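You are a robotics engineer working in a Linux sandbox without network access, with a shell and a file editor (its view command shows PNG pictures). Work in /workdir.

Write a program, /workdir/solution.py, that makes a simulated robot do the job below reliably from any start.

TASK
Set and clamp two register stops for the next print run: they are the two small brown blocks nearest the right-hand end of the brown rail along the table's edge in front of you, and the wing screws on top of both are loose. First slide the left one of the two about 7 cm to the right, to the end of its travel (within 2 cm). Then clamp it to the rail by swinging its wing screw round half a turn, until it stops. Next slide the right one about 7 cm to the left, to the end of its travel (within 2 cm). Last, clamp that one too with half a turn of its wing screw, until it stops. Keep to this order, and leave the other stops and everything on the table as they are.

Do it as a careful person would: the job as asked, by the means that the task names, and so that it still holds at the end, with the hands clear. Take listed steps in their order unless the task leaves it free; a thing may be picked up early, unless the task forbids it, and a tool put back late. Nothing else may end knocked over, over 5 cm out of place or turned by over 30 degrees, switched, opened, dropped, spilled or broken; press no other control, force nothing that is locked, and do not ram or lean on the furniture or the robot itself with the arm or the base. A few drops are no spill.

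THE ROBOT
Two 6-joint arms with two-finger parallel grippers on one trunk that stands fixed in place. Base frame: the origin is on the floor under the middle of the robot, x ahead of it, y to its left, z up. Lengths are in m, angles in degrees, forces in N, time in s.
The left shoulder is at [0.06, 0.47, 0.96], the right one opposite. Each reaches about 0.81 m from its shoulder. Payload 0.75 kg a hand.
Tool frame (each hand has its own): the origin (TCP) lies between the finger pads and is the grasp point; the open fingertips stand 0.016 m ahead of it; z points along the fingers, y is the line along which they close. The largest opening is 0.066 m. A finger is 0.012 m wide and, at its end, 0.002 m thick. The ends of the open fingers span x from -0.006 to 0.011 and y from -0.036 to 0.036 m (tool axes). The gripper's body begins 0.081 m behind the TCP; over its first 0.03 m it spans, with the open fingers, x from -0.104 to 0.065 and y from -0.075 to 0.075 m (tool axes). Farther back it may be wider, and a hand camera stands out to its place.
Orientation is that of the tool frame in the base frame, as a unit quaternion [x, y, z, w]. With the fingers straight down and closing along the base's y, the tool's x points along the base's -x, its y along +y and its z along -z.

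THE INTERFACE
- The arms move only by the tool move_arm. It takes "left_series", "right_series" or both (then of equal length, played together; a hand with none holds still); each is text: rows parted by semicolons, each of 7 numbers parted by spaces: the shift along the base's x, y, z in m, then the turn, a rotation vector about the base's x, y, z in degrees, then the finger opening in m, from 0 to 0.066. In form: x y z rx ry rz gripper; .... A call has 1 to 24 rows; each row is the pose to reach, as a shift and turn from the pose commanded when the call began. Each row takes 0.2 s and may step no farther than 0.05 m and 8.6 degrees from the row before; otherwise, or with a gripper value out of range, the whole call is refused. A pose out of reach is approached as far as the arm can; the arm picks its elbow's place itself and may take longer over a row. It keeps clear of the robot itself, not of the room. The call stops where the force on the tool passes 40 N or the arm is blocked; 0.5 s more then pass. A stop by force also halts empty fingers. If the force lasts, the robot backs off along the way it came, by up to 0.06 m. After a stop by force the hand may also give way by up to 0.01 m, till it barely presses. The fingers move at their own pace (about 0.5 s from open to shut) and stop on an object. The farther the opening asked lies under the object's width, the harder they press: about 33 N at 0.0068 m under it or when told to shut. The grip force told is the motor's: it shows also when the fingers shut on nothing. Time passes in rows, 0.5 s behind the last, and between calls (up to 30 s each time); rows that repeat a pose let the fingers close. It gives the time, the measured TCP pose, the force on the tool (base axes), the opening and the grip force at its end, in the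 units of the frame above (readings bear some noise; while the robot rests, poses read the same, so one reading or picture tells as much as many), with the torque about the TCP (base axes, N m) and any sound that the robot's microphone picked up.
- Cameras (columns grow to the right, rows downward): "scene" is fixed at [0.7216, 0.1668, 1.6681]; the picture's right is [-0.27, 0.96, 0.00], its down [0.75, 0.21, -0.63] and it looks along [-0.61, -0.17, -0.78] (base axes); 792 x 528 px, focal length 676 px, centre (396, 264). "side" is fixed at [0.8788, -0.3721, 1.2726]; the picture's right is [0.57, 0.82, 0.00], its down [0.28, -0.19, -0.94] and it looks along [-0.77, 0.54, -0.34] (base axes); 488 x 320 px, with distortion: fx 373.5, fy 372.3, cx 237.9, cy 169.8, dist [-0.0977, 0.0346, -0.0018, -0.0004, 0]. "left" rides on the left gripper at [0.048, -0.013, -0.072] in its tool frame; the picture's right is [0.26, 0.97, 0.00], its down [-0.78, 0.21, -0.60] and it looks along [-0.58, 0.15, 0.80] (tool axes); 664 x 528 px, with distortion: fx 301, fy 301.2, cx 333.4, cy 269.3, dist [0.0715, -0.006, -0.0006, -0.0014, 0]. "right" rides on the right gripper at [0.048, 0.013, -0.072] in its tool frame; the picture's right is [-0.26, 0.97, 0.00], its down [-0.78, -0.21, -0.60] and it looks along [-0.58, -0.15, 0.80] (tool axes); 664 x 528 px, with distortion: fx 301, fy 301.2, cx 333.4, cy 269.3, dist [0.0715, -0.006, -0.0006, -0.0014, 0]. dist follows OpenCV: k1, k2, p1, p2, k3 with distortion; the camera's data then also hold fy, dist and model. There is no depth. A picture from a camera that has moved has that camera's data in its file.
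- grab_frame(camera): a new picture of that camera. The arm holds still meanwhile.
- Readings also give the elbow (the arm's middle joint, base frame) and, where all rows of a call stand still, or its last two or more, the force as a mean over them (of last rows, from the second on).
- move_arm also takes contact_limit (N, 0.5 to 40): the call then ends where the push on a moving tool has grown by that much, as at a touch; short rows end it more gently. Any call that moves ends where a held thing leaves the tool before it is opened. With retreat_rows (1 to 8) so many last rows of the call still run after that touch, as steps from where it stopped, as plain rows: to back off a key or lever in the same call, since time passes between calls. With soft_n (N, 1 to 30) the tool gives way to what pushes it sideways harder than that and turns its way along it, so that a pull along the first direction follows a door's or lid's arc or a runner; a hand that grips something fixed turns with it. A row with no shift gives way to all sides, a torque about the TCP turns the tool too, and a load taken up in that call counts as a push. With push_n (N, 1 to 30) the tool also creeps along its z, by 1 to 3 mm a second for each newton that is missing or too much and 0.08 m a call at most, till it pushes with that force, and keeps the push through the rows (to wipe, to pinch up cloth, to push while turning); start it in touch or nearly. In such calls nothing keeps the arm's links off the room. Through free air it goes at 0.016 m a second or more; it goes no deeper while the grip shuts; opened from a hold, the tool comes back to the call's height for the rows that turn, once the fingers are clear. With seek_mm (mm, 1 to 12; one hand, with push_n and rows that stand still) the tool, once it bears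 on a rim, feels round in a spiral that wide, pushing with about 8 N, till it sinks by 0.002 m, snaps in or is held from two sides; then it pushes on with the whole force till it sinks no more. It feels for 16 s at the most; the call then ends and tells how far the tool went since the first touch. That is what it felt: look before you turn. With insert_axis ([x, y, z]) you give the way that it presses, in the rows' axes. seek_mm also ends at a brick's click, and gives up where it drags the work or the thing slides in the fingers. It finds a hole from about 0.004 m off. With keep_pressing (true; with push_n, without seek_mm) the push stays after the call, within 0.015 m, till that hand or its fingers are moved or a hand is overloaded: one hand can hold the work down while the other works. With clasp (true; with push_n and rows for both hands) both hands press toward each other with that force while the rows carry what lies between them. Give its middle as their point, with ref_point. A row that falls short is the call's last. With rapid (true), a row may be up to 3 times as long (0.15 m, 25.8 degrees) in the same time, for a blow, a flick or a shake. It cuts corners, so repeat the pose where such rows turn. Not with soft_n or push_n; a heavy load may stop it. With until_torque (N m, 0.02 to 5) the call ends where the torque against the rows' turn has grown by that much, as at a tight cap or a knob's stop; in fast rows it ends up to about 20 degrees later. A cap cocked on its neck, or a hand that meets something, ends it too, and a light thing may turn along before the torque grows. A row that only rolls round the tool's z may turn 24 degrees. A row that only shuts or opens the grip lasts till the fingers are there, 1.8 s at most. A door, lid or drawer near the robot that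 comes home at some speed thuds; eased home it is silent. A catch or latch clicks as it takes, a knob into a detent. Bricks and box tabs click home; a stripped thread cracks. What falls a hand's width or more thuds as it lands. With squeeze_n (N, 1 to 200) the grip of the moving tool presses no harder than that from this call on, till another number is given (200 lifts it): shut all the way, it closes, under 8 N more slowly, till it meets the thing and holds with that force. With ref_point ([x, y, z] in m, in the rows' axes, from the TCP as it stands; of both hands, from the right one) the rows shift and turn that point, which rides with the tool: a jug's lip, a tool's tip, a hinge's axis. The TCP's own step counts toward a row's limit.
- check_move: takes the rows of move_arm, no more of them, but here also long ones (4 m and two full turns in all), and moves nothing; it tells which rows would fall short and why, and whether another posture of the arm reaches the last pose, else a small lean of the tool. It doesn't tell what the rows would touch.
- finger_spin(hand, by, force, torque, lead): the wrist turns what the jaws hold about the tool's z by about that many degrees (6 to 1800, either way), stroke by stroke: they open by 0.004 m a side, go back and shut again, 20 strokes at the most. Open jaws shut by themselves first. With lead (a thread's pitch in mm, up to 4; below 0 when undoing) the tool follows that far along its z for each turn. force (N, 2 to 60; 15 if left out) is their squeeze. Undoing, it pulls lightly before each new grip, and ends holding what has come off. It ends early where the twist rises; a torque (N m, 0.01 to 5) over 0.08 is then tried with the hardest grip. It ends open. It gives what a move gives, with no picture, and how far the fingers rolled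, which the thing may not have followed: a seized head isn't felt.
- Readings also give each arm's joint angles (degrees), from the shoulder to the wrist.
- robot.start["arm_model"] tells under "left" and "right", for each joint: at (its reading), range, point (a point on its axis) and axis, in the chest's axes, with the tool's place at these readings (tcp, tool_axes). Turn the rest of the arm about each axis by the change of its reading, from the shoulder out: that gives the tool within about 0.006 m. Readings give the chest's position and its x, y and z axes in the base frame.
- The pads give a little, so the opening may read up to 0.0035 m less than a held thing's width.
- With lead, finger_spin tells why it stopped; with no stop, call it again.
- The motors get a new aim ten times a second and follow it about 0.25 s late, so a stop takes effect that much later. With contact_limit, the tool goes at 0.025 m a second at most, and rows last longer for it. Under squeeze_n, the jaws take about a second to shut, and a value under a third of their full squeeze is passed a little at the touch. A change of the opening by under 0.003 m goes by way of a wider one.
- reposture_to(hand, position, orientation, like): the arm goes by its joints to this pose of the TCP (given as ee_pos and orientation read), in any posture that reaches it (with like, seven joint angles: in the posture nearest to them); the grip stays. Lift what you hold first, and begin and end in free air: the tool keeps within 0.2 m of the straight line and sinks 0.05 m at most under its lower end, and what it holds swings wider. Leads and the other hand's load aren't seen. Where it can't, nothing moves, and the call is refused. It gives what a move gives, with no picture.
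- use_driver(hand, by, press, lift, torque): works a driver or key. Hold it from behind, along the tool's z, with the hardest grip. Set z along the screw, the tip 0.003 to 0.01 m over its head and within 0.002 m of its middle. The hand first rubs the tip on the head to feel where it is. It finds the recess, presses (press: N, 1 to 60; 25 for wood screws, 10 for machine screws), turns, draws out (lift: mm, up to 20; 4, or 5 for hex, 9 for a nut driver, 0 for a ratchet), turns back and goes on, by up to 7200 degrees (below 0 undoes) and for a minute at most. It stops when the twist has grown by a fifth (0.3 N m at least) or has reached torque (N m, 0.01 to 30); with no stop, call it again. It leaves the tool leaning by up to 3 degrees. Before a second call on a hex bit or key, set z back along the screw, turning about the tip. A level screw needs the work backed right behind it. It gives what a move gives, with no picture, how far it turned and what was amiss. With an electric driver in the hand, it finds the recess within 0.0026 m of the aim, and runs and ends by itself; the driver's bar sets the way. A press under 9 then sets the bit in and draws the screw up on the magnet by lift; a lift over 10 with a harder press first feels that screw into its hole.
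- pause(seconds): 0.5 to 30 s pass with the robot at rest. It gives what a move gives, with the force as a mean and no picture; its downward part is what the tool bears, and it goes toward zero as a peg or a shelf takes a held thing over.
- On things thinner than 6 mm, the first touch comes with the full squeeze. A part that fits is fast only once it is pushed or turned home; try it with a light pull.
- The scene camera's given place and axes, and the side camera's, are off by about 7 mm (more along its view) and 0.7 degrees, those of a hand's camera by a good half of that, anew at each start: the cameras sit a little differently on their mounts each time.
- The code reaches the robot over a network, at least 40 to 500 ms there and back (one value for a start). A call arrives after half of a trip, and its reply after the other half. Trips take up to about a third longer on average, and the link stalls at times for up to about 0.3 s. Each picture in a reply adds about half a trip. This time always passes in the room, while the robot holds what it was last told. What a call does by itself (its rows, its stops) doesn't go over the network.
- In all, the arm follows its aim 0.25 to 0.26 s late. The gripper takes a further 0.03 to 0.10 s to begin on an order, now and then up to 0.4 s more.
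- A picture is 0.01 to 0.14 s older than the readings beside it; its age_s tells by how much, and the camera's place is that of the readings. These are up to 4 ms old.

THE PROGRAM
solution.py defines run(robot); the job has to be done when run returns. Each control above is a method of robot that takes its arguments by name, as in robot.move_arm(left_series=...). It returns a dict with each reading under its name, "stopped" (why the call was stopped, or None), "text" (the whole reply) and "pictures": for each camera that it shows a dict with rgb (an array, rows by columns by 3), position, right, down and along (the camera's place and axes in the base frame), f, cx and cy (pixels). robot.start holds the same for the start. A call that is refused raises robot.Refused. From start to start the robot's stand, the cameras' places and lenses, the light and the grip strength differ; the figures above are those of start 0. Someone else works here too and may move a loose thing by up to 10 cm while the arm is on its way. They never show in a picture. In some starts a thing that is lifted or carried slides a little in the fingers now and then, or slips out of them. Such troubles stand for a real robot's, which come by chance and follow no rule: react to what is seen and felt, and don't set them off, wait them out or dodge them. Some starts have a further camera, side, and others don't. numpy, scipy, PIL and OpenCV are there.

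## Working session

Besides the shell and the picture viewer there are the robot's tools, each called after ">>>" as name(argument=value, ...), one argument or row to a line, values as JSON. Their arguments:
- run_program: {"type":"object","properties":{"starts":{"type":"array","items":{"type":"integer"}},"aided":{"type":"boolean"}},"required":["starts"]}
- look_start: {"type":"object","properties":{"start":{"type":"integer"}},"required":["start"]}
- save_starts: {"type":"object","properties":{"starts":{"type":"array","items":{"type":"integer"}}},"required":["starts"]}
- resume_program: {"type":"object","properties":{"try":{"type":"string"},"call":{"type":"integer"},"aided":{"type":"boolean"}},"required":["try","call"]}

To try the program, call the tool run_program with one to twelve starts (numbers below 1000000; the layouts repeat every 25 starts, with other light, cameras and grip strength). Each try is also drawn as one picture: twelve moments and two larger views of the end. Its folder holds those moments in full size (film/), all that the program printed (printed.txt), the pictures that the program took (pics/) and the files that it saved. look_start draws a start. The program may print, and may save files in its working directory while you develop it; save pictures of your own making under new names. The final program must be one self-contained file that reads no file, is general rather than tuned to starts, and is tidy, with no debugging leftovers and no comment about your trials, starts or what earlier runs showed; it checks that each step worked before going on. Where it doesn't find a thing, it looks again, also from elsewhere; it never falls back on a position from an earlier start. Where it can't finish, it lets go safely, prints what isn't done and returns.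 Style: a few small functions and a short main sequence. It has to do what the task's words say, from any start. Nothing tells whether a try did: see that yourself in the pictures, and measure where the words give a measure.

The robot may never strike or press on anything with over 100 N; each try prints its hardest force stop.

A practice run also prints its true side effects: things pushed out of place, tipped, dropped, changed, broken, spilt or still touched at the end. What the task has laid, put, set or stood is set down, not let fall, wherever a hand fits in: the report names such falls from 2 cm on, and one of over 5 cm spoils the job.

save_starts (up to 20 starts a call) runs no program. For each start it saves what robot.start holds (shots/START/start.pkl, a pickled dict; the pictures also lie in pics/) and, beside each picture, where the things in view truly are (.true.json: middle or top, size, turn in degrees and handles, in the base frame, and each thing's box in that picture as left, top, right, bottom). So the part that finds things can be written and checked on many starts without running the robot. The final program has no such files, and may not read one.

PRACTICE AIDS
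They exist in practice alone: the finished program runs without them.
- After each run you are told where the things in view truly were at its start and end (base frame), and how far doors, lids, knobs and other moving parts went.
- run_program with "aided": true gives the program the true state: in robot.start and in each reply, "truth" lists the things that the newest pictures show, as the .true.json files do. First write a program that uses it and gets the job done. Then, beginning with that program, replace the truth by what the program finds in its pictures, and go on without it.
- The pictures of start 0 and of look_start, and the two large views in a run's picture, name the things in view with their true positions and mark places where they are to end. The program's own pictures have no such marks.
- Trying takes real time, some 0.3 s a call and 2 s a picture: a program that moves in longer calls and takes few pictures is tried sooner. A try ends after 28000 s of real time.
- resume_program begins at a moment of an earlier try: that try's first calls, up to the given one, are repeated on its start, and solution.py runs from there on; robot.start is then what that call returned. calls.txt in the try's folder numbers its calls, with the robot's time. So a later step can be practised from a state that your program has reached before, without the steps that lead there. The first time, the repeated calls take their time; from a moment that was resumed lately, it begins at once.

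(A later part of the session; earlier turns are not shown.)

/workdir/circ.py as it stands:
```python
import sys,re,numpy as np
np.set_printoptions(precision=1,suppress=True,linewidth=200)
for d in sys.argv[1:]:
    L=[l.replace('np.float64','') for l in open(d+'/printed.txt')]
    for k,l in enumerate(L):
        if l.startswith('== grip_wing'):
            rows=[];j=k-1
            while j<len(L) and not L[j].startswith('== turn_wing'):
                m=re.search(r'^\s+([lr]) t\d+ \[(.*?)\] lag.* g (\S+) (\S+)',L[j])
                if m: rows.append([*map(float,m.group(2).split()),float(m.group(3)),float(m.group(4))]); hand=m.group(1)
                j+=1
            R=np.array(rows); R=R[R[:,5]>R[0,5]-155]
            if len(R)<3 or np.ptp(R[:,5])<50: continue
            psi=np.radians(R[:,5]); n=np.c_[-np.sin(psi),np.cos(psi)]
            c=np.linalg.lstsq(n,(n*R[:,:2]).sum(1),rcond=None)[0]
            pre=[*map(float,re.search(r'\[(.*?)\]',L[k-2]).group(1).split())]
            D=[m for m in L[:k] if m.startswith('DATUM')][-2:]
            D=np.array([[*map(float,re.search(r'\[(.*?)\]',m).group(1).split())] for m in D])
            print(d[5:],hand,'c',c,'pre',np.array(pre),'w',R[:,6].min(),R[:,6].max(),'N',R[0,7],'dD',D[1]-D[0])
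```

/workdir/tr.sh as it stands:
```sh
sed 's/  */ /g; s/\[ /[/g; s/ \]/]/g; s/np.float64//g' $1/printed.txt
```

```bash
cd /workdir && python circ.py runs/011* | grep ' l c'; python summ.py runs/011* | grep -vE 'pre |grip ' | cut -c1-200; ./tr.sh runs/011_start5 | awk '/== slide/{n++} n==1' | sed -n 1,32p | cut -c1-170
```

```text
011_start5 l c [-2.   2.6] pre [ -0.2   0.1  21.7 -10.2  -8.3  76.2] w 8.0 8.4 N 33.0 dD [-2.2 -1.6  5.3  2.1  0.9  0.2]
011_start5 l c [-1.8  2.4] pre [-1.   2.1 22.9 -8.8 -7.1 -8.4] w 7.6 11.8 N 33.0 dD [-2.3 -2.1  3.   2.7  1.3  0.2]
011_start58 l c [-1.6  2. ] pre [ 0.3  2.8 21.1 -9.6 -7.6 76.5] w 7.6 8.6 N 26.0 dD [-0.5  0.7  4.7 -0.4  1.3  0.4]
011_start64 l c [-1.8  2.2] pre [-2.2  2.1 22.3 -9.8 -7.8 76.3] w 7.6 8.6 N 22.0 dD [-0.3  1.1  3.6  0.5  0.7  0.6]
011_start70 l c [-2.2  1.7] pre [-2.   2.7 22.4 -9.7 -7.5 76.6] w 7.5 8.7 N 24.0 dD [-0.6  1.   4.   0.3  1.7  0.4]
011_start83 l c [-2.4  2.3] pre [-2.9  2.5 21.4 -9.5 -7.6 76. ] w 7.6 8.4 N 23.0 dD [-0.6  0.9  5.1  0.7  0.9  0.4]
011_start89 l c [-1.6  1.2] pre [-1.6  1.9 22.4 -9.7 -7.8 76.9] w 7.5 8.7 N 32.0 dD [-1.   2.8  5.3 -0.7  0.8  0.2]
## runs/011_start5 fing 0.76 stop 0.51 wing ['-13.5', '81.5', '-13.5', '0.0', '-1.0'] maxF 33
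   slid -71.1
  !! l t62 [-4.7 3.1 21.1 -9.2 -7. -5.8] lag [0. 0. 0. 0. 0. 0.] F [-1.5 2.3 1.] Tz -0.07 g 8.0 33 [] stopped in row 5 (left hand): the force on the tool passed its limit at 40 N (the readings are fro
   turn (60, False) 0.00/23.9/[ 0.00/8.4/[ 0.12/8.4/[ 0.17/8.4/[
   slid 7.6
   turn (120, True) 0.52/8.7/[ 0.60/9.1/[ 0.66/9.1/[ 0.95/9.9/[ 1.18/11.8/[
   slid 74.6
   turn (210, True) 0.62/8.4/[ 0.72/8.4/[ 0.85/8.7/[ 1.03/10.3/[ 1.21/12.2/[
## runs/011_start58 fing 0.66 stop 0.49 wing ['-13.5', '-14.500000000000002', '0.0', '-1.5000000000000002'] maxF 26
   slid -71.1
   turn (210, True) 0.57/9.6/[ 0.57/10.0/[ 0.71/10.4/[ 0.83/12.0/[ 1.07/13.8/[
   slid 72.8
   turn (210, True) 0.55/8.8/[ 0.55/9.0/[ 0.73/9.2/[ 0.90/10.6/[ 1.09/12.8/[
## runs/011_start64 fing 0.78 stop 0.51 wing ['-13.5', '-14.0', '-0.5', '0.0'] maxF 31
   slid -70.6
   turn (210, True) 0.58/10.6/[ 0.59/11.4/[ 0.67/12.2/[ 0.71/12.5/[ 0.91/14.4/[
   slid 69.1
   turn (216, True) 0.56/9.8/[ 0.61/10.3/[ 0.67/11.3/[ 0.82/13.2/[ 1.01/15.4/[
## runs/011_start70 fing 0.79 stop 0.55 wing ['-13.5', '-13.5', '-1.0', '0.0'] maxF 38
   slid -69.3
   turn (210, True) 0.57/9.9/[ 0.63/10.4/[ 0.68/11.3/[ 0.80/12.2/[ 0.95/14.2/[
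   slid 73.1
   turn (210, True) 0.52/9.3/[ 0.59/9.9/[ 0.76/10.1/[ 0.83/11.3/[ 1.00/13.3/[
## runs/011_start83 fing 0.71 stop 0.54 wing ['-14.0', '-14.0', '1.0', '0.5'] maxF 29
   slid -70.7
   turn (210, True) 0.55/10.4/[ 0.59/11.0/[ 0.67/11.8/[ 0.68/12.4/[ 0.93/14.4/[
   slid 73.5
   turn (216, True) 0.61/9.4/[ 0.69/10.0/[ 0.72/10.8/[ 0.78/12.8/[ 1.04/14.8/[
## runs/011_start89 fing 0.8 stop 0.52 wing ['-13.0', '-12.5', '0.0', '0.0'] maxF 29
   slid -70.7
   turn (210, True) 0.56/9.3/[ 0.65/9.6/[ 0.74/9.9/[ 0.95/11.7/[ 1.20/13.5/[
   slid 70.7
   turn (210, True) 0.60/8.4/[ 0.69/8.4/[ 0.76/9.0/[ 1.04/10.5/[ 1.12/12.6/[
== slide None
 l t49 [-8.8 9.7 62.5 -9. -7.5 89.8] lag [-1.2 1. -9. 0.9 0.8 -0.1] F [-18.2 22. -3.5] Tz -0.05 g 66.1 0 [] 
FIT stop 0.60 [2.1 0.9 0.1] [-3.1 0.5 4.8]
DATUM [440.2 -0. 860.3 2.7 -0.1 3.]
== view_wing -13.5
 l t52 [-7.1 11.4 63.1 -10.2 -8.3 77.1] lag [-0.3 2.7 -9.5 0.8 0.7 0.5] F [-15.9 22.3 -5.3] Tz 0.03 g 23.9 0 [] 
 l t54 [-3. 4.1 21.8 -9.7 -8.1 76.6] lag [-1.7 4.8 -7.9 1.1 0.6 0.6] F [-15.8 20.1 0.3] Tz 0.04 g 23.9 0 [] 
 l t55 [-0.2 0.1 21.7 -10.2 -8.3 76.2] lag [-0.2 3. -6.3 0.8 0.3 0.3] F [-17.5 22. 0.8] Tz 0.00 g 23.9 1 [] 
 l t57 [-2.8 0.3 21.2 -10. -7.9 76.2] lag [-2.8 3.2 -6.8 1. 0.8 0.3] F [-3.7 4. 8.7] Tz 0.00 g 8.4 33 [] 
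== grip_wing None
 l t59 [-3.5 0.8 20.8 -9.9 -7.4 46.8] lag [-3.5 3.7 -7.2 1.1 1.2 0.9] F [-0.9 1.7 10.9] Tz 0.12 g 8.4 33 [] 
 l t61 [-4.5 1.7 20.7 -9.6 -7.2 17.3] lag [-4.5 4.6 -7.3 1.4 1.4 1.4] F [-20.1 26.2 3.1] Tz 0.17 g 8.4 33 [] 
 l t62 [-4.7 3.1 21.1 -9.2 -7. -5.8] lag [0. 0. 0. 0. 0. 0.] F [-1.5 2.3 1.] Tz -0.07 g 8.0 33 [] stopped in row 5 (left hand): the force on the tool passed its limit at 
== turn_wing (60, False)
 l t64 [-5.3 1.5 22. -9.5 -7. -5.4] lag [-0.6 -1.6 0.9 -0.3 -0. 0.4] F [7.7 -10.3 4.6] Tz -0.01 g 23.9 0 [] 
 l t67 [-13.7 12.5 97.1 -8.1 -6. -4.9] lag [2.6 -1.1 -16.6 1.1 1. 0.9] F [-1.7 3.4 -9.5] Tz 0.00 g 23.9 0 [] 
 l t69 [-13.6 12.2 101.3 -8.3 -6.1 -4.9] lag [2.7 -1.4 -12.4 0.9 0.9 0.9] F [15.5 -18.1 3.1] Tz -0.01 g 66.1 0 [] 
 l t70 fly [418.4 26.6 996. -8.4 -9.1 3.] lag [-0.3 -0.4 -27.8 2.3 1.8 -0.1] [51.8, 40.2, 0.0, 47.0, -2.0, 83.7, 55.1] 
FIT fing 0.84 [0.1 -0. 0.] [-0.9 -0.1 -1.1]
SIGHT [(35, (0.443), (0.022))]
FIT stop 0.63 [0.4 -1. 2.9] [3.5 -10.8 -2.5]
DATUM [442.5 9.2 856. 0.8 -1.3 2.8]
```

>>> run_program(
  starts=[100,101,102,111,118,103,104,112,117,121,110,114],
)

```text
start 100: the program ran to its end; ended at 177 s after 121 calls; force stops 0; side effects: none; picture: runs/012_start100/film.png
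truly, at the start (base frame, m): third near register stop middle [0.343, 0.32, 0.843], slid to -0.03 (shut -0.04, open 0.04); third near wing screw middle [0.338, 0.32, 0.875], turned to 180.0 degrees (shut 0.0, open 180.0); fourth near register stop middle [0.343, -0.18, 0.843], slid to 0.03 (shut -0.04, open 0.04); fourth near wing screw middle [0.338, -0.18, 0.875], turned to 180.0 degrees (shut 0.0, open 180.0); front panel of the third station middle [0.584, 0.294, 0.85], its own corners [[0.537, 0.444, 0.85], [0.545, 0.145, 0.85], [0.653, 0.146, 0.85], [0.653, 0.443, 0.85]], 100% lying open; front panel of the fourth station middle [0.598, -0.163, 0.85], its own corners [[0.556, -0.019, 0.85], [0.556, -0.308, 0.85], [0.666, -0.308, 0.85], [0.666, -0.019, 0.85]], 100% lying open
truly, at the end (base frame, m): third near register stop middle [0.343, 0.25, 0.843], slid to 0.0398 (shut -0.04, open 0.04); third near wing screw middle [0.338, 0.25, 0.875], turned to -0.0 degrees (shut 0.0, open 180.0); fourth near register stop middle [0.343, -0.11, 0.843], slid to -0.04 (shut -0.04, open 0.04); fourth near wing screw middle [0.338, -0.11, 0.875], turned to -0.0 degrees (shut 0.0, open 180.0); front panel of the third station middle [0.584, 0.294, 0.85], its own corners [[0.537, 0.444, 0.85], [0.545, 0.145, 0.85], [0.653, 0.146, 0.85], [0.653, 0.443, 0.85]], 100% lying open; front panel of the fourth station middle [0.598, -0.163, 0.85], its own corners [[0.556, -0.019, 0.85], [0.556, -0.308, 0.85], [0.666, -0.308, 0.85], [0.666, -0.019, 0.85]], 100% lying open
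truly, parts that move: third near register stop slides from -40 (shut) to 40 (open) mm: -30 at the start, -30 to 40 on the way, 39.8 at the end; third near wing screw turns from 0 (shut) to 180 (open) degrees: 180 at the start, -0 to 180 on the way, -0 at the end; fourth near register stop slides from -40 (shut) to 40 (open) mm: 30 at the start, -40 to 30 on the way, -40 at the end; fourth near wing screw turns from 0 (shut) to 180 (open) degrees: 180 at the start, -0.1 to 180 on the way, -0 at the end; second near register stop slides from -40 (shut) to 40 (open) mm: 0 at the start, 0 to 0 on the way, 0 at the end

start 101: the program ran to its end; ended at 152 s after 117 calls; force stops 0; side effects: none; picture: runs/012_start101/film.png
truly, at the start (base frame, m): third near register stop middle [0.343, 0.27, 0.843], slid to -0.03 (shut -0.04, open 0.04); third near wing screw middle [0.338, 0.27, 0.875], turned to 180.0 degrees (shut 0.0, open 180.0); fourth near register stop middle [0.343, -0.23, 0.843], slid to 0.03 (shut -0.04, open 0.04); fourth near wing screw middle [0.338, -0.23, 0.875], turned to 180.0 degrees (shut 0.0, open 180.0); front panel of the third station middle [0.584, 0.244, 0.85], its own corners [[0.537, 0.394, 0.85], [0.545, 0.095, 0.85], [0.653, 0.096, 0.85], [0.653, 0.393, 0.85]], 100% lying open; front panel of the fourth station middle [0.598, -0.213, 0.85], its own corners [[0.556, -0.069, 0.85], [0.556, -0.358, 0.85], [0.666, -0.358, 0.85], [0.666, -0.069, 0.85]], 100% lying open
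truly, at the end (base frame, m): third near register stop middle [0.343, 0.201, 0.843], slid to 0.0388 (shut -0.04, open 0.04); third near wing screw middle [0.338, 0.201, 0.875], turned to -0.1 degrees (shut 0.0, open 180.0); fourth near register stop middle [0.343, -0.16, 0.843], slid to -0.04 (shut -0.04, open 0.04); fourth near wing screw middle [0.338, -0.16, 0.875], turned to -0.0 degrees (shut 0.0, open 180.0); front panel of the third station middle [0.584, 0.244, 0.85], its own corners [[0.537, 0.394, 0.85], [0.545, 0.095, 0.85], [0.653, 0.096, 0.85], [0.653, 0.393, 0.85]], 100% lying open; front panel of the fourth station middle [0.598, -0.213, 0.85], its own corners [[0.556, -0.069, 0.85], [0.556, -0.358, 0.85], [0.666, -0.358, 0.85], [0.666, -0.069, 0.85]], 100% lying open; second near wing screw middle [0.338, 0.697, 0.875], turned to 0.0 degrees (shut 0.0, open 180.0)
truly, parts that move: third near register stop slides from -40 (shut) to 40 (open) mm: -30 at the start, -30 to 40 on the way, 38.8 at the end; third near wing screw turns from 0 (shut) to 180 (open) degrees: 180 at the start, -0.1 to 180 on the way, -0.1 at the end; fourth near register stop slides from -40 (shut) to 40 (open) mm: 30 at the start, -40 to 30 on the way, -40 at the end; fourth near wing screw turns from 0 (shut) to 180 (open) degrees: 180 at the start, -0.1 to 180 on the way, -0 at the end; second near wing screw turns from 0 (shut) to 180 (open) degrees: 0 at the start, 0 to 0 on the way, 0 at the end

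start 102: the program ran to its end; ended at 160 s after 121 calls; force stops 0; side effects: none; picture: runs/012_start102/film.png
truly, at the start (base frame, m): third near register stop middle [0.393, 0.27, 0.843], slid to -0.03 (shut -0.04, open 0.04); third near wing screw middle [0.388, 0.27, 0.875], turned to 180.0 degrees (shut 0.0, open 180.0); fourth near register stop middle [0.393, -0.23, 0.843], slid to 0.03 (shut -0.04, open 0.04); fourth near wing screw middle [0.388, -0.23, 0.875], turned to 180.0 degrees (shut 0.0, open 180.0)
truly, at the end (base frame, m): third near register stop middle [0.393, 0.2, 0.843], slid to 0.04 (shut -0.04, open 0.04); third near wing screw middle [0.388, 0.2, 0.875], turned to -0.0 degrees (shut 0.0, open 180.0); fourth near register stop middle [0.393, -0.16, 0.843], slid to -0.04 (shut -0.04, open 0.04); fourth near wing screw middle [0.388, -0.16, 0.875], turned to -0.0 degrees (shut 0.0, open 180.0); front panel of the third station middle [0.634, 0.244, 0.85], its own corners [[0.587, 0.394, 0.85], [0.595, 0.095, 0.85], [0.703, 0.096, 0.85], [0.703, 0.393, 0.85]], 100% lying open; front panel of the fourth station middle [0.648, -0.213, 0.85], its own corners [[0.606, -0.069, 0.85], [0.606, -0.358, 0.85], [0.716, -0.358, 0.85], [0.716, -0.069, 0.85]], 100% lying open; second near wing screw middle [0.388, 0.697, 0.875], turned to 0.0 degrees (shut 0.0, open 180.0)
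truly, parts that move: third near register stop slides from -40 (shut) to 40 (open) mm: -30 at the start, -30 to 40 on the way, 40 at the end; third near wing screw turns from 0 (shut) to 180 (open) degrees: 180 at the start, -0.1 to 180 on the way, -0 at the end; fourth near register stop slides from -40 (shut) to 40 (open) mm: 30 at the start, -40 to 30 on the way, -40 at the end; fourth near wing screw turns from 0 (shut) to 180 (open) degrees: 180 at the start, 0 to 180 on the way, -0 at the end; second near wing screw turns from 0 (shut) to 180 (open) degrees: 0 at the start, 0 to 0 on the way, 0 at the end; second near register stop slides from -40 (shut) to 40 (open) mm: 0 at the start, 0 to 0 on the way, 0 at the end

start 111: the program ran to its end; ended at 214 s after 134 calls; force stops 1, the hardest at 40 N; side effects: none; picture: runs/012_start111/film.png
truly, at the start (base frame, m): third near register stop middle [0.243, 0.27, 0.843], slid to -0.03 (shut -0.04, open 0.04); third near wing screw middle [0.238, 0.27, 0.875], turned to 180.0 degrees (shut 0.0, open 180.0); fourth near register stop middle [0.243, -0.23, 0.843], slid to 0.03 (shut -0.04, open 0.04); fourth near wing screw middle [0.238, -0.23, 0.875], turned to 180.0 degrees (shut 0.0, open 180.0); front panel of the third station middle [0.484, 0.244, 0.85], its own corners [[0.437, 0.394, 0.85], [0.445, 0.095, 0.85], [0.553, 0.096, 0.85], [0.553, 0.393, 0.85]], 100% lying open; front panel of the fourth station middle [0.498, -0.213, 0.85], its own corners [[0.456, -0.069, 0.85], [0.456, -0.358, 0.85], [0.566, -0.358, 0.85], [0.566, -0.069, 0.85]], 100% lying open
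truly, at the end (base frame, m): third near register stop middle [0.243, 0.2, 0.843], slid to 0.04 (shut -0.04, open 0.04); third near wing screw middle [0.238, 0.2, 0.875], turned to -0.0 degrees (shut 0.0, open 180.0); fourth near register stop middle [0.243, -0.16, 0.843], slid to -0.04 (shut -0.04, open 0.04); fourth near wing screw middle [0.238, -0.16, 0.875], turned to -0.0 degrees (shut 0.0, open 180.0); front panel of the third station middle [0.484, 0.244, 0.85], its own corners [[0.437, 0.394, 0.85], [0.445, 0.095, 0.85], [0.553, 0.096, 0.85], [0.553, 0.393, 0.85]], 100% lying open; front panel of the fourth station middle [0.498, -0.213, 0.85], its own corners [[0.456, -0.069, 0.85], [0.456, -0.358, 0.85], [0.566, -0.358, 0.85], [0.566, -0.069, 0.85]], 100% lying open; second near wing screw middle [0.238, 0.697, 0.875], turned to 0.0 degrees (shut 0.0, open 180.0)
truly, parts that move: third near register stop slides from -40 (shut) to 40 (open) mm: -30 at the start, -30 to 40 on the way, 40 at the end; third near wing screw turns from 0 (shut) to 180 (open) degrees: 180 at the start, -0.1 to 180 on the way, -0 at the end; fourth near register stop slides from -40 (shut) to 40 (open) mm: 30 at the start, -40 to 30 on the way, -40 at the end; fourth near wing screw turns from 0 (shut) to 180 (open) degrees: 180 at the start, -0.1 to 180 on the way, -0 at the end; second near register stop slides from -40 (shut) to 40 (open) mm: 0 at the start, 0 to 0 on the way, 0 at the end; second near wing screw turns from 0 (shut) to 180 (open) degrees: 0 at the start, 0 to 0 on the way, 0 at the end

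start 118: the program ran to its end; ended at 153 s after 117 calls; force stops 0; side effects: none; picture: runs/012_start118/film.png
truly, at the start (base frame, m): third near register stop middle [0.293, 0.12, 0.843], slid to -0.03 (shut -0.04, open 0.04); third near wing screw middle [0.288, 0.12, 0.875], turned to 180.0 degrees (shut 0.0, open 180.0); fourth near register stop middle [0.292, -0.38, 0.843], slid to 0.03 (shut -0.04, open 0.04); fourth near wing screw middle [0.288, -0.38, 0.875], turned to 180.0 degrees (shut 0.0, open 180.0); wide squeegee middle [0.38, 0.646, 0.895], turned -91.0 degrees; second near register stop middle [0.293, 0.547, 0.843], slid to 0.0 (shut -0.04, open 0.04); front panel of the fourth station middle [0.548, -0.363, 0.85], its own corners [[0.506, -0.219, 0.85], [0.506, -0.508, 0.85], [0.615, -0.508, 0.85], [0.616, -0.219, 0.85]], 100% lying open; middle panel of the fourth station middle [0.696, -0.353, 0.85], its own corners [[0.657, -0.219, 0.85], [0.653, -0.498, 0.85], [0.756, -0.484, 0.85], [0.765, -0.213, 0.85]], 100% lying open
truly, at the end (base frame, m): third near register stop middle [0.293, 0.05, 0.843], slid to 0.04 (shut -0.04, open 0.04); third near wing screw middle [0.288, 0.05, 0.875], turned to -0.0 degrees (shut 0.0, open 180.0); fourth near register stop middle [0.292, -0.31, 0.843], slid to -0.04 (shut -0.04, open 0.04); fourth near wing screw middle [0.288, -0.31, 0.875], turned to -0.1 degrees (shut 0.0, open 180.0); second near wing screw middle [0.288, 0.547, 0.875], turned to 0.0 degrees (shut 0.0, open 180.0); second near register stop middle [0.293, 0.547, 0.843], slid to 0.0 (shut -0.04, open 0.04); front panel of the fourth station middle [0.548, -0.363, 0.85], its own corners [[0.506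, -0.219, 0.85], [0.506, -0.508, 0.85], [0.615, -0.508, 0.85], [0.616, -0.219, 0.85]], 100% lying open; wide squeegee middle [0.38, 0.646, 0.895], turned -91.0 degrees
truly, parts that move: third near register stop slides from -40 (shut) to 40 (open) mm: -30 at the start, -30 to 40 on the way, 40 at the end; third near wing screw turns from 0 (shut) to 180 (open) degrees: 180 at the start, -0.1 to 180 on the way, -0 at the end; fourth near register stop slides from -40 (shut) to 40 (open) mm: 30 at the start, -40 to 30 on the way, -40 at the end; fourth near wing screw turns from 0 (shut) to 180 (open) degrees: 180 at the start, -0.1 to 180 on the way, -0.1 at the end; second near register stop slides from -40 (shut) to 40 (open) mm: 0 at the start, 0 to 0 on the way, 0 at the end; second near wing screw turns from 0 (shut) to 180 (open) degrees: 0 at the start, 0 to 0 on the way, 0 at the end

start 103: the program ran to its end; ended at 155 s after 120 calls; force stops 0; side effects: none; picture: runs/012_start103/film.png
truly, at the start (base frame, m): third near register stop middle [0.343, 0.32, 0.843], slid to -0.03 (shut -0.04, open 0.04); third near wing screw middle [0.338, 0.32, 0.875], turned to 180.0 degrees (shut 0.0, open 180.0); fourth near register stop middle [0.343, -0.18, 0.843], slid to 0.03 (shut -0.04, open 0.04); fourth near wing screw middle [0.338, -0.18, 0.875], turned to 180.0 degrees (shut 0.0, open 180.0); front panel of the fourth station middle [0.598, -0.163, 0.85], its own corners [[0.556, -0.019, 0.85], [0.556, -0.308, 0.85], [0.666, -0.308, 0.85], [0.666, -0.019, 0.85]], 100% lying open; front panel of the third station middle [0.584, 0.294, 0.85], its own corners [[0.537, 0.444, 0.85], [0.545, 0.145, 0.85], [0.653, 0.146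, 0.85], [0.653, 0.443, 0.85]], 100% lying open
truly, at the end (base frame, m): third near register stop middle [0.343, 0.251, 0.843], slid to 0.0395 (shut -0.04, open 0.04); third near wing screw middle [0.338, 0.251, 0.875], turned to -0.1 degrees (shut 0.0, open 180.0); fourth near register stop middle [0.343, -0.11, 0.843], slid to -0.04 (shut -0.04, open 0.04); fourth near wing screw middle [0.338, -0.11, 0.875], turned to -0.0 degrees (shut 0.0, open 180.0); front panel of the third station middle [0.584, 0.294, 0.85], its own corners [[0.537, 0.444, 0.85], [0.545, 0.145, 0.85], [0.653, 0.146, 0.85], [0.653, 0.443, 0.85]], 100% lying open; front panel of the fourth station middle [0.598, -0.163, 0.85], its own corners [[0.556, -0.019, 0.85], [0.556, -0.308, 0.85], [0.666, -0.308, 0.85], [0.666, -0.019, 0.85]], 100% lying open
truly, parts that move: third near register stop slides from -40 (shut) to 40 (open) mm: -30 at the start, -30 to 40 on the way, 39.5 at the end; third near wing screw turns from 0 (shut) to 180 (open) degrees: 180 at the start, -0.1 to 180 on the way, -0.1 at the end; fourth near register stop slides from -40 (shut) to 40 (open) mm: 30 at the start, -40 to 30 on the way, -40 at the end; fourth near wing screw turns from 0 (shut) to 180 (open) degrees: 180 at the start, -0 to 180 on the way, -0 at the end; second near register stop slides from -40 (shut) to 40 (open) mm: 0 at the start, 0 to 0 on the way, 0 at the end

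start 104: the program ran to its end; ended at 195 s after 118 calls; force stops 0; side effects: none; picture: runs/012_start104/film.png
truly, at the start (base frame, m): third near register stop middle [0.343, 0.27, 0.843], slid to -0.03 (shut -0.04, open 0.04); third near wing screw middle [0.338, 0.27, 0.875], turned to 180.0 degrees (shut 0.0, open 180.0); fourth near register stop middle [0.343, -0.23, 0.843], slid to 0.03 (shut -0.04, open 0.04); fourth near wing screw middle [0.338, -0.23, 0.875], turned to 180.0 degrees (shut 0.0, open 180.0); front panel of the third station middle [0.584, 0.243, 0.85], its own corners [[0.537, 0.394, 0.85], [0.545, 0.095, 0.85], [0.653, 0.096, 0.85], [0.654, 0.393, 0.85]], 100% lying open; front panel of the fourth station middle [0.598, -0.213, 0.85], its own corners [[0.556, -0.069, 0.85], [0.556, -0.358, 0.85], [0.665, -0.358, 0.85], [0.666, -0.069, 0.85]], 100% lying open
truly, at the end (base frame, m): third near register stop middle [0.343, 0.2, 0.843], slid to 0.04 (shut -0.04, open 0.04); third near wing screw middle [0.338, 0.2, 0.875], turned to -0.1 degrees (shut 0.0, open 180.0); fourth near register stop middle [0.343, -0.16, 0.843], slid to -0.0399 (shut -0.04, open 0.04); fourth near wing screw middle [0.338, -0.16, 0.875], turned to -0.0 degrees (shut 0.0, open 180.0); front panel of the third station middle [0.584, 0.243, 0.85], its own corners [[0.537, 0.394, 0.85], [0.545, 0.095, 0.85], [0.653, 0.096, 0.85], [0.654, 0.393, 0.85]], 100% lying open; front panel of the fourth station middle [0.598, -0.213, 0.85], its own corners [[0.556, -0.069, 0.85], [0.556, -0.358, 0.85], [0.665, -0.358, 0.85], [0.666, -0.069, 0.85]], 100% lying open; second near wing screw middle [0.338, 0.697, 0.875], turned to 0.0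 degrees (shut 0.0, open 180.0)
truly, parts that move: third near register stop slides from -40 (shut) to 40 (open) mm: -30 at the start, -30 to 40 on the way, 40 at the end; third near wing screw turns from 0 (shut) to 180 (open) degrees: 180 at the start, -0.1 to 180 on the way, -0.1 at the end; fourth near register stop slides from -40 (shut) to 40 (open) mm: 30 at the start, -40 to 30 on the way, -39.9 at the end; fourth near wing screw turns from 0 (shut) to 180 (open) degrees: 180 at the start, -0.1 to 180 on the way, -0 at the end; second near wing screw turns from 0 (shut) to 180 (open) degrees: 0 at the start, 0 to 0 on the way, 0 at the end; second near register stop slides from -40 (shut) to 40 (open) mm: 0 at the start, 0 to 0 on the way, 0 at the end

start 112: the program ran to its end; ended at 178 s after 120 calls; force stops 0; side effects: none; picture: runs/012_start112/film.png
truly, at the start (base frame, m): third near register stop middle [0.393, 0.27, 0.843], slid to -0.03 (shut -0.04, open 0.04); third near wing screw middle [0.388, 0.27, 0.875], turned to 180.0 degrees (shut 0.0, open 180.0); fourth near register stop middle [0.393, -0.23, 0.843], slid to 0.03 (shut -0.04, open 0.04); fourth near wing screw middle [0.388, -0.23, 0.875], turned to 180.0 degrees (shut 0.0, open 180.0)
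truly, at the end (base frame, m): third near register stop middle [0.393, 0.202, 0.843], slid to 0.0385 (shut -0.04, open 0.04); third near wing screw middle [0.388, 0.202, 0.875], turned to -0.0 degrees (shut 0.0, open 180.0); fourth near register stop middle [0.393, -0.16, 0.843], slid to -0.04 (shut -0.04, open 0.04); fourth near wing screw middle [0.388, -0.16, 0.875], turned to -0.0 degrees (shut 0.0, open 180.0); front panel of the third station middle [0.634, 0.244, 0.85], its own corners [[0.587, 0.394, 0.85], [0.595, 0.095, 0.85], [0.703, 0.096, 0.85], [0.703, 0.393, 0.85]], 100% lying open; front panel of the fourth station middle [0.648, -0.213, 0.85], its own corners [[0.606, -0.069, 0.85], [0.606, -0.358, 0.85], [0.716, -0.358, 0.85], [0.716, -0.069, 0.85]], 100% lying open; second near wing screw middle [0.388, 0.697, 0.875], turned to 0.0 degrees (shut 0.0, open 180.0)
truly, parts that move: third near register stop slides from -40 (shut) to 40 (open) mm: -30 at the start, -30 to 40 on the way, 38.5 at the end; third near wing screw turns from 0 (shut) to 180 (open) degrees: 180 at the start, -0.1 to 180 on the way, -0 at the end; fourth near register stop slides from -40 (shut) to 40 (open) mm: 30 at the start, -40 to 30 on the way, -40 at the end; fourth near wing screw turns from 0 (shut) to 180 (open) degrees: 180 at the start, -0.1 to 180 on the way, -0 at the end; second near register stop slides from -40 (shut) to 40 (open) mm: 0 at the start, 0 to 0 on the way, 0 at the end; second near wing screw turns from 0 (shut) to 180 (open) degrees: 0 at the start, 0 to 0 on the way, 0 at the end

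start 117: the program ran to its end; ended at 206 s after 138 calls; force stops 0; side effects: none; picture: runs/012_start117/film.png
truly, at the start (base frame, m): third near register stop middle [0.243, 0.27, 0.843], slid to -0.03 (shut -0.04, open 0.04); third near wing screw middle [0.238, 0.27, 0.875], turned to 180.0 degrees (shut 0.0, open 180.0); fourth near register stop middle [0.243, -0.23, 0.843], slid to 0.03 (shut -0.04, open 0.04); fourth near wing screw middle [0.238, -0.23, 0.875], turned to 180.0 degrees (shut 0.0, open 180.0); front panel of the third station middle [0.484, 0.243, 0.85], its own corners [[0.437, 0.394, 0.85], [0.445, 0.095, 0.85], [0.553, 0.096, 0.85], [0.554, 0.393, 0.85]], 100% lying open; front panel of the fourth station middle [0.498, -0.213, 0.85], its own corners [[0.456, -0.069, 0.85], [0.456, -0.358, 0.85], [0.565, -0.358, 0.85], [0.566, -0.069, 0.85]], 100% lying open
truly, at the end (base frame, m): third near register stop middle [0.243, 0.2, 0.843], slid to 0.04 (shut -0.04, open 0.04); third near wing screw middle [0.238, 0.2, 0.875], turned to -0.1 degrees (shut 0.0, open 180.0); fourth near register stop middle [0.243, -0.16, 0.843], slid to -0.04 (shut -0.04, open 0.04); fourth near wing screw middle [0.238, -0.16, 0.875], turned to -0.1 degrees (shut 0.0, open 180.0); front panel of the third station middle [0.484, 0.243, 0.85], its own corners [[0.437, 0.394, 0.85], [0.445, 0.095, 0.85], [0.553, 0.096, 0.85], [0.554, 0.393, 0.85]], 100% lying open; front panel of the fourth station middle [0.498, -0.213, 0.85], its own corners [[0.456, -0.069, 0.85], [0.456, -0.358, 0.85], [0.565, -0.358, 0.85], [0.566, -0.069, 0.85]], 100% lying open; second near wing screw middle [0.238, 0.697, 0.875], turned to 0.0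 degrees (shut 0.0, open 180.0)
truly, parts that move: third near register stop slides from -40 (shut) to 40 (open) mm: -30 at the start, -30 to 40 on the way, 40 at the end; third near wing screw turns from 0 (shut) to 180 (open) degrees: 180 at the start, -0.1 to 180 on the way, -0.1 at the end; fourth near register stop slides from -40 (shut) to 40 (open) mm: 30 at the start, -40 to 30 on the way, -40 at the end; fourth near wing screw turns from 0 (shut) to 180 (open) degrees: 180 at the start, -0.1 to 180 on the way, -0.1 at the end; second near register stop slides from -40 (shut) to 40 (open) mm: 0 at the start, 0 to 0 on the way, 0 at the end; second near wing screw turns from 0 (shut) to 180 (open) degrees: 0 at the start, 0 to 0 on the way, 0 at the end

start 121: the program ran to its end; ended at 168 s after 119 calls; force stops 0; side effects: none; picture: runs/012_start121/film.png
truly, at the start (base frame, m): third near register stop middle [0.293, 0.12, 0.843], slid to -0.03 (shut -0.04, open 0.04); third near wing screw middle [0.288, 0.12, 0.875], turned to 180.0 degrees (shut 0.0, open 180.0); fourth near register stop middle [0.292, -0.38, 0.843], slid to 0.03 (shut -0.04, open 0.04); fourth near wing screw middle [0.288, -0.38, 0.875], turned to 180.0 degrees (shut 0.0, open 180.0); second near wing screw middle [0.288, 0.547, 0.875], turned to 0.0 degrees (shut 0.0, open 180.0); second near register stop middle [0.293, 0.547, 0.843], slid to 0.0 (shut -0.04, open 0.04); wide squeegee middle [0.38, 0.646, 0.895], turned -91.0 degrees; front panel of the fourth station middle [0.548, -0.363, 0.85], its own corners [[0.506, -0.219, 0.85], [0.506, -0.508, 0.85], [0.615, -0.508, 0.85], [0.616, -0.219, 0.85]], 100% lying open
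truly, at the end (base frame, m): third near register stop middle [0.293, 0.052, 0.843], slid to 0.0382 (shut -0.04, open 0.04); third near wing screw middle [0.288, 0.052, 0.875], turned to -0.0 degrees (shut 0.0, open 180.0); fourth near register stop middle [0.292, -0.31, 0.843], slid to -0.0396 (shut -0.04, open 0.04); fourth near wing screw middle [0.288, -0.31, 0.875], turned to -0.0 degrees (shut 0.0, open 180.0); second near wing screw middle [0.288, 0.547, 0.875], turned to 0.0 degrees (shut 0.0, open 180.0); second near register stop middle [0.293, 0.547, 0.843], slid to 0.0 (shut -0.04, open 0.04); front panel of the fourth station middle [0.548, -0.363, 0.85], its own corners [[0.506, -0.219, 0.85], [0.506, -0.508, 0.85], [0.615, -0.508, 0.85], [0.616, -0.219, 0.85]], 100% lying open; wide squeegee middle [0.38, 0.646, 0.895], turned -91.0 degrees
truly, parts that move: third near register stop slides from -40 (shut) to 40 (open) mm: -30 at the start, -30 to 40 on the way, 38.2 at the end; third near wing screw turns from 0 (shut) to 180 (open) degrees: 180 at the start, -0.1 to 180 on the way, -0 at the end; fourth near register stop slides from -40 (shut) to 40 (open) mm: 30 at the start, -40 to 30 on the way, -39.6 at the end; fourth near wing screw turns from 0 (shut) to 180 (open) degrees: 180 at the start, -0.1 to 180 on the way, -0 at the end; second near wing screw turns from 0 (shut) to 180 (open) degrees: 0 at the start, 0 to 0 on the way, 0 at the end; second near register stop slides from -40 (shut) to 40 (open) mm: 0 at the start, 0 to 0 on the way, 0 at the end

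start 110: the program ran to its end; ended at 158 s after 119 calls; force stops 0; side effects: none; picture: runs/012_start110/film.png
truly, at the start (base frame, m): third near register stop middle [0.443, 0.07, 0.843], slid to -0.03 (shut -0.04, open 0.04); third near wing screw middle [0.438, 0.07, 0.875], turned to 180.0 degrees (shut 0.0, open 180.0); fourth near register stop middle [0.443, -0.43, 0.843], slid to 0.03 (shut -0.04, open 0.04); fourth near wing screw middle [0.438, -0.43, 0.875], turned to 180.0 degrees (shut 0.0, open 180.0); second near wing screw middle [0.438, 0.497, 0.875], turned to 0.0 degrees (shut 0.0, open 180.0); second near register stop middle [0.443, 0.497, 0.843], slid to 0.0 (shut -0.04, open 0.04); wide squeegee middle [0.53, 0.596, 0.895], turned -91.0 degrees
truly, at the end (base frame, m): third near register stop middle [0.443, 0.0, 0.843], slid to 0.04 (shut -0.04, open 0.04); third near wing screw middle [0.438, 0.0, 0.875], turned to -0.0 degrees (shut 0.0, open 180.0); fourth near register stop middle [0.443, -0.36, 0.843], slid to -0.04 (shut -0.04, open 0.04); fourth near wing screw middle [0.438, -0.36, 0.875], turned to -0.0 degrees (shut 0.0, open 180.0); second near register stop middle [0.443, 0.497, 0.843], slid to 0.0 (shut -0.04, open 0.04); wide squeegee middle [0.53, 0.596, 0.895], turned -91.0 degrees; front panel of the fourth station middle [0.698, -0.413, 0.85], its own corners [[0.656, -0.269, 0.85], [0.656, -0.558, 0.85], [0.766, -0.558, 0.85], [0.766, -0.269, 0.85]], 100% lying open
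truly, parts that move: third near register stop slides from -40 (shut) to 40 (open) mm: -30 at the start, -30 to 40 on the way, 40 at the end; third near wing screw turns from 0 (shut) to 180 (open) degrees: 180 at the start, -0.1 to 180 on the way, -0 at the end; fourth near register stop slides from -40 (shut) to 40 (open) mm: 30 at the start, -40 to 30 on the way, -40 at the end; fourth near wing screw turns from 0 (shut) to 180 (open) degrees: 180 at the start, -0.1 to 180 on the way, -0 at the end; second near wing screw turns from 0 (shut) to 180 (open) degrees: 0 at the start, 0 to 0 on the way, 0 at the end; second near register stop slides from -40 (shut) to 40 (open) mm: 0 at the start, 0 to 0 on the way, 0 at the end

start 114: the program ran to its end; ended at 171 s after 123 calls; force stops 0; side effects: none; picture: runs/012_start114/film.png
truly, at the start (base frame, m): third near register stop middle [0.443, 0.07, 0.843], slid to -0.03 (shut -0.04, open 0.04); third near wing screw middle [0.438, 0.07, 0.875], turned to 180.0 degrees (shut 0.0, open 180.0); fourth near register stop middle [0.442, -0.43, 0.843], slid to 0.03 (shut -0.04, open 0.04); fourth near wing screw middle [0.438, -0.43, 0.875], turned to 180.0 degrees (shut 0.0, open 180.0); second near wing screw middle [0.438, 0.497, 0.875], turned to 0.0 degrees (shut 0.0, open 180.0); second near register stop middle [0.443, 0.497, 0.843], slid to 0.0 (shut -0.04, open 0.04); wide squeegee middle [0.53, 0.596, 0.895], turned -91.0 degrees; front panel of the fourth station middle [0.698, -0.413, 0.85], its own corners [[0.656, -0.269, 0.85], [0.656, -0.558, 0.85], [0.765, -0.558, 0.85], [0.766, -0.269, 0.85]], 100% lying open
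truly, at the end (base frame, m): third near register stop middle [0.443, 0.0, 0.843], slid to 0.04 (shut -0.04, open 0.04); third near wing screw middle [0.438, 0.0, 0.875], turned to -0.0 degrees (shut 0.0, open 180.0); fourth near register stop middle [0.442, -0.36, 0.843], slid to -0.04 (shut -0.04, open 0.04); fourth near wing screw middle [0.438, -0.36, 0.875], turned to -0.1 degrees (shut 0.0, open 180.0); wide squeegee middle [0.53, 0.596, 0.895], turned -91.0 degrees; front panel of the fourth station middle [0.698, -0.413, 0.85], its own corners [[0.656, -0.269, 0.85], [0.656, -0.558, 0.85], [0.765, -0.558, 0.85], [0.766, -0.269, 0.85]], 100% lying open
truly, parts that move: third near register stop slides from -40 (shut) to 40 (open) mm: -30 at the start, -30 to 40 on the way, 40 at the end; third near wing screw turns from 0 (shut) to 180 (open) degrees: 180 at the start, -0.1 to 180 on the way, -0 at the end; fourth near register stop slides from -40 (shut) to 40 (open) mm: 30 at the start, -40 to 30 on the way, -40 at the end; fourth near wing screw turns from 0 (shut) to 180 (open) degrees: 180 at the start, -0.1 to 180 on the way, -0.1 at the end; second near wing screw turns from 0 (shut) to 180 (open) degrees: 0 at the start, 0 to 0 on the way, 0 at the end; second near register stop slides from -40 (shut) to 40 (open) mm: 0 at the start, 0 to 0 on the way, 0 at the end
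```

```bash
cd /workdir && python summ.py runs/012* | grep -E '^##|!!|slid|False' | cut -c1-170 | tr '\n' ' ' | sed 's/##/\n/g'; echo; ./tr.sh runs/012_start111 | grep -B7 -A5 'stopped in' | cut -c1-250; grep -h 'the force on' runs/012_start111/printed.txt | cut -c150-600
```

```text
 runs/012_start100 fing 0.74 stop 0.51 wing ['-12.5', '-13.0', '0.5', '0.0'] maxF 26    slid -71.1    slid 71.3 
 runs/012_start101 fing 0.74 stop 0.52 wing ['-12.5', '-12.5', '0.0', '1.0'] maxF 24    slid -69.7    slid 73.9 
 runs/012_start102 fing 0.75 stop 0.54 wing ['-14.0', '-14.0', '-0.5', '-0.5'] maxF 28    slid -69.5    slid 72.5 
 runs/012_start103 fing 0.78 stop 0.53 wing ['-14.0', '-13.0', '1.5000000000000002', '0.5'] maxF 29    slid -70.6    slid 71.8 
 runs/012_start104 fing 0.7 stop 0.49 wing ['-12.000000000000002', '-13.5', '0.0', '0.5'] maxF 23    slid -70.8    slid 68.6 
 runs/012_start110 fing 0.73 stop 0.48 wing ['-13.5', '-13.5', '-4.5', '-5.0'] maxF 26    slid -72.5    slid 72.6 
 runs/012_start111 fing 0.79 stop 0.54 wing ['-13.0', '-12.000000000000002', '0.0', '1.0', '0.0'] maxF 28    slid -68.7   !! l t74 [-3.1 0.5 20.7 0. 0.1 -117.3] lag [0. 0. 0. 0. 0. 0.] F [2.2 -5. 0.3] Tz -0.07 g 18.4 0 [] stopped in row 1 (left hand): the force on the tool passed its limit    slid 70.2    turn (204, False) 0.60/8.5/[ 0.56/8.5/[ 0.63/8.5/[ 0.70/9.0/[ 1.05/10.3/[ 
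 runs/012_start112 fing 0.72 stop 0.53 wing ['-14.500000000000002', '-14.0', '0.5', '0.0'] maxF 25    slid -70.4    slid 69.6 
 runs/012_start114 fing 0.78 stop 0.46 wing ['-14.0', '-13.5', '-1.5000000000000002', '0.0'] maxF 32    slid -71.1    slid 70.6 
 runs/012_start117 fing 0.77 stop 0.56 wing ['-12.5', '-13.0', '-0.5', '0.0', '0.0'] maxF 26    slid -70.7    slid 71.6    turn (204, False) 0.58/8.3/[ 0.64/8.7/[ 0.72/8.8/[ 0.84/9.2/[ 1.07/10.6/[ 
 runs/012_start118 fing 0.71 stop 0.54 wing ['-13.0', '-12.5', '-2.0', '-1.0'] maxF 29    slid -70.9    slid 74.6 
 runs/012_start121 fing 0.68 stop 0.52 wing ['-11.5', '-13.5', '0.5', '1.0'] maxF 26    slid -71.5    slid 68.8 
 l t66 [-0.5 1.7 20.3 0.1 0. -106.6] lag [-0.4 2.6 0.8 0.4 0.4 2.4] F [-2.6 4.5 13.4] Tz 0.49 g 9.0 34 [] 
 l t67 [-0.8 1.5 20.3 0.1 0. -112.3] lag [-0.7 2.4 0.8 0.3 0.4 2.8] F [-4. 4.9 13.7] Tz 0.54 g 9.4 33 [] 
 l t68 [-0.9 1.5 20.3 -0. 0.1 -118.1] lag [-0.8 2.4 0.8 0.3 0.4 3.] F [-1.4 1.5 15.5] Tz 0.64 g 9.9 32 [] 
 l t70 [-1.2 1.2 20.6 -0. 0.2 -122.9] lag [-1.1 2.1 1.1 0.3 0.5 4.2] F [-4.2 4.4 13.3] Tz 0.99 g 10.8 34 [] 
 l t71 [-1.3 1.4 20.6 -0. 0.3 -127.7] lag [-1.2 2.3 1.1 0.3 0.6 5.4] F [-2.7 4.6 14.8] Tz 1.24 g 12.4 32 [] 
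 l t72 [-1.5 0.4 20.4 -0.2 0.1 -116.7] lag [-1.4 1.3 0.9 0.1 0.4 1.4] F [-2.8 4.2 9.4] Tz 0.32 g 9.2 33 [] 
== turn_wing (210, True)
 l t74 [-3.1 0.5 20.7 0. 0.1 -117.3] lag [0. 0. 0. 0. 0. 0.] F [2.2 -5. 0.3] Tz -0.07 g 18.4 0 [] stopped in row 1 (left hand): the force on the tool passed its limit at 40 N (the readings are from after the stop); the commanded pose is now the measu
 l t76 [3.3 -0.7 105.4 1. 1.3 -117.4] lag [-1.6 0.2 -9.6 0.9 1.1 -0.2] F [-0.7 -0.6 -9.7] Tz 0.03 g 24.4 0 [] 
 l t78 [4.1 -0.2 107.1 0.8 1.2 -117.] lag [-0.8 0.7 -7.9 0.8 1.1 0.3] F [-1.1 -0.2 -8.6] Tz -0.03 g 65.5 0 [] 
 l t80 fly [236.3 204.8 1002.3 0.8 4.7 1.7] lag [-0. 1.8 -12.8 1.9 1.4 -0.3] [54.1, -2.6, 0.0, 106.9, 3.5, 81.4, 55.0] 
FIT fing 0.80 [0.2 0.1 -0.2] [0.5 0.9 -4.2]
SIGHT [(48, (0.227), (0.204))]
 force on the tool passed its limit at 40 N (the readings are from after the stop); the commanded pose is now the measured one
```

```bash
cd /workdir && cat > zz.py <<'EOF'
import sys,re,numpy as np
for d in sys.argv[1:]:
    L=[l.replace('np.float64','') for l in open(d+'/printed.txt')]
    def P(l):
        a=[[*map(float,x.split())] for x in re.findall(r'\[(.*?)\]',l)[:3]]
        return '%.1f/%.1f/%.0f'%(a[0][2],a[1][2],a[2][2])
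    out=[]
    for k,l in enumerate(L):
        if l.startswith('== grip_wing'):
            j=k
            while not L[j].startswith('== turn_wing'): j+=1
            out.append(L[k-1].split()[0]+' '+' '.join(P(m) for m in (L[k-3],L[k-2],L[k-1],L[k+2],L[j+1])))
    print(d[9:],' | '.join(out))
EOF
python zz.py runs/011* runs/012*
```

```text
start5 l 21.8/-7.9/0 21.7/-6.3/1 21.2/-6.8/9 20.7/-7.3/3 22.0/0.9/5 | l 22.9/4.5/6 22.9/7.1/14 22.4/6.6/17 22.1/6.3/15 23.2/7.4/11 | r 26.9/-0.8/6 20.7/-0.6/6 20.3/-1.0/9 20.3/-1.0/8 20.4/-0.9/-2
start58 l 24.6/-5.3/5 21.1/-4.5/1 20.3/-5.3/6 20.5/-5.1/5 22.3/-3.3/2 | r 38.4/-0.7/6 20.8/-0.3/6 20.4/-0.7/12 20.4/-0.7/12 20.5/-0.6/3
start64 l 64.5/-8.1/-5 22.3/-6.0/2 22.2/-6.1/6 22.0/-6.3/2 22.8/-5.5/10 | r 27.3/0.6/6 20.3/0.3/6 20.1/0.1/9 20.2/0.2/7 18.8/-1.2/1
start70 l 63.2/-8.7/-5 22.4/-6.5/4 22.0/-6.9/2 21.9/-7.0/9 23.2/-5.7/2 | r 36.8/-0.5/6 20.0/-1.0/4 19.7/-1.3/5 19.7/-1.3/5 19.9/-1.1/5
start83 l 63.0/-8.5/-3 21.4/-7.3/1 21.1/-7.6/-0 20.9/-7.8/8 22.1/-6.6/1 | r 29.9/0.1/6 20.6/0.2/6 20.1/-0.3/6 20.1/-0.3/9 19.7/-0.7/10
start89 l 46.1/-5.8/3 22.4/-3.7/5 21.4/-4.7/2 21.6/-4.5/3 23.6/-2.5/2 | r 37.2/-0.6/5 20.1/-0.9/8 20.1/-0.9/3 20.2/-0.8/3 20.1/-0.9/-1
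start100 l 33.2/-0.8/5 20.6/-0.6/3 20.4/-0.8/5 20.3/-0.9/10 19.6/-1.6/3 | r 27.2/-2.0/5 20.6/-2.0/6 20.4/-2.2/9 20.4/-2.2/6 19.2/-3.4/7
start101 l 63.0/-2.6/2 22.0/-1.2/6 21.6/-1.6/9 21.6/-1.6/8 21.4/-1.8/-1 | r 37.6/-0.3/7 18.9/-1.8/4 18.8/-1.9/10 18.8/-1.9/9 18.8/-1.9/5
start102 l 28.3/0.1/7 20.3/-0.0/10 20.1/-0.2/9 20.0/-0.3/7 20.6/0.3/1 | r 27.5/-1.1/5 19.9/-1.7/5 19.7/-1.9/9 19.7/-1.9/8 18.9/-2.7/6
start103 l 28.5/-0.4/7 20.5/-0.4/6 20.1/-0.8/7 20.0/-0.9/3 19.7/-1.2/-1 | r 36.8/-0.6/6 19.6/-1.5/4 19.3/-1.8/7 19.6/-1.5/4 19.9/-1.2/9
start104 l 25.3/-1.2/6 21.2/-0.5/6 20.2/-1.5/8 20.2/-1.5/8 20.1/-1.6/5 | r 37.2/-0.2/7 20.3/-0.3/8 20.4/-0.2/9 20.2/-0.4/11 19.9/-0.7/8
start110 l 22.9/-6.6/4 20.2/-6.5/-1 20.0/-6.7/0 19.7/-7.0/4 21.2/-5.5/9 | r 37.6/-0.7/6 21.0/-0.2/5 20.4/-0.8/7 20.4/-0.8/5 19.3/-1.9/6
start111 l 25.4/1.0/7 20.5/1.0/12 20.6/1.1/12 20.6/1.1/15 20.7/0.0/0 | r 29.3/0.6/7 20.1/0.2/6 19.8/-0.1/11 19.8/-0.1/11 19.6/-0.3/7 | r 26.6/0.0/7 20.3/-0.2/6 20.1/-0.4/8 20.0/-0.5/7 19.6/-0.9/4
start112 l 30.5/0.2/6 20.2/-0.1/6 19.5/-0.8/5 19.3/-1.0/4 19.3/-1.0/8 | r 32.1/-0.5/6 20.8/-0.2/5 20.6/-0.4/6 20.5/-0.5/9 20.2/-0.8/9
start114 l 44.9/-7.2/3 21.5/-6.0/1 21.6/-5.9/5 21.5/-6.0/0 22.5/-5.0/10 | r 63.8/-2.2/5 22.0/-0.7/6 21.4/-1.3/10 21.4/-1.3/6 20.8/-1.9/0
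start117 l 25.3/-0.1/7 20.8/0.1/7 20.6/-0.1/8 20.6/-0.1/9 20.4/-0.3/-0 | r 29.2/-0.9/6 21.1/-0.3/6 19.8/-1.6/6 19.8/-1.6/7 19.9/-1.5/0 | r 32.1/0.1/6 19.9/-0.5/6 20.0/-0.4/4 20.0/-0.4/5 19.9/-0.5/-1
start118 l 25.8/-0.7/6 20.9/-0.3/14 21.0/-0.2/8 21.0/-0.2/8 21.3/0.1/7 | r 63.3/-1.3/5 22.6/0.9/7 22.1/0.4/8 22.1/0.4/7 21.2/-0.5/5
start121 l 37.2/-1.6/6 20.1/-2.1/7 19.7/-2.5/3 19.5/-2.7/10 19.5/-2.7/2 | r 29.5/0.5/6 20.7/0.8/6 20.3/0.4/12 20.3/0.4/11 20.2/0.3/10
```

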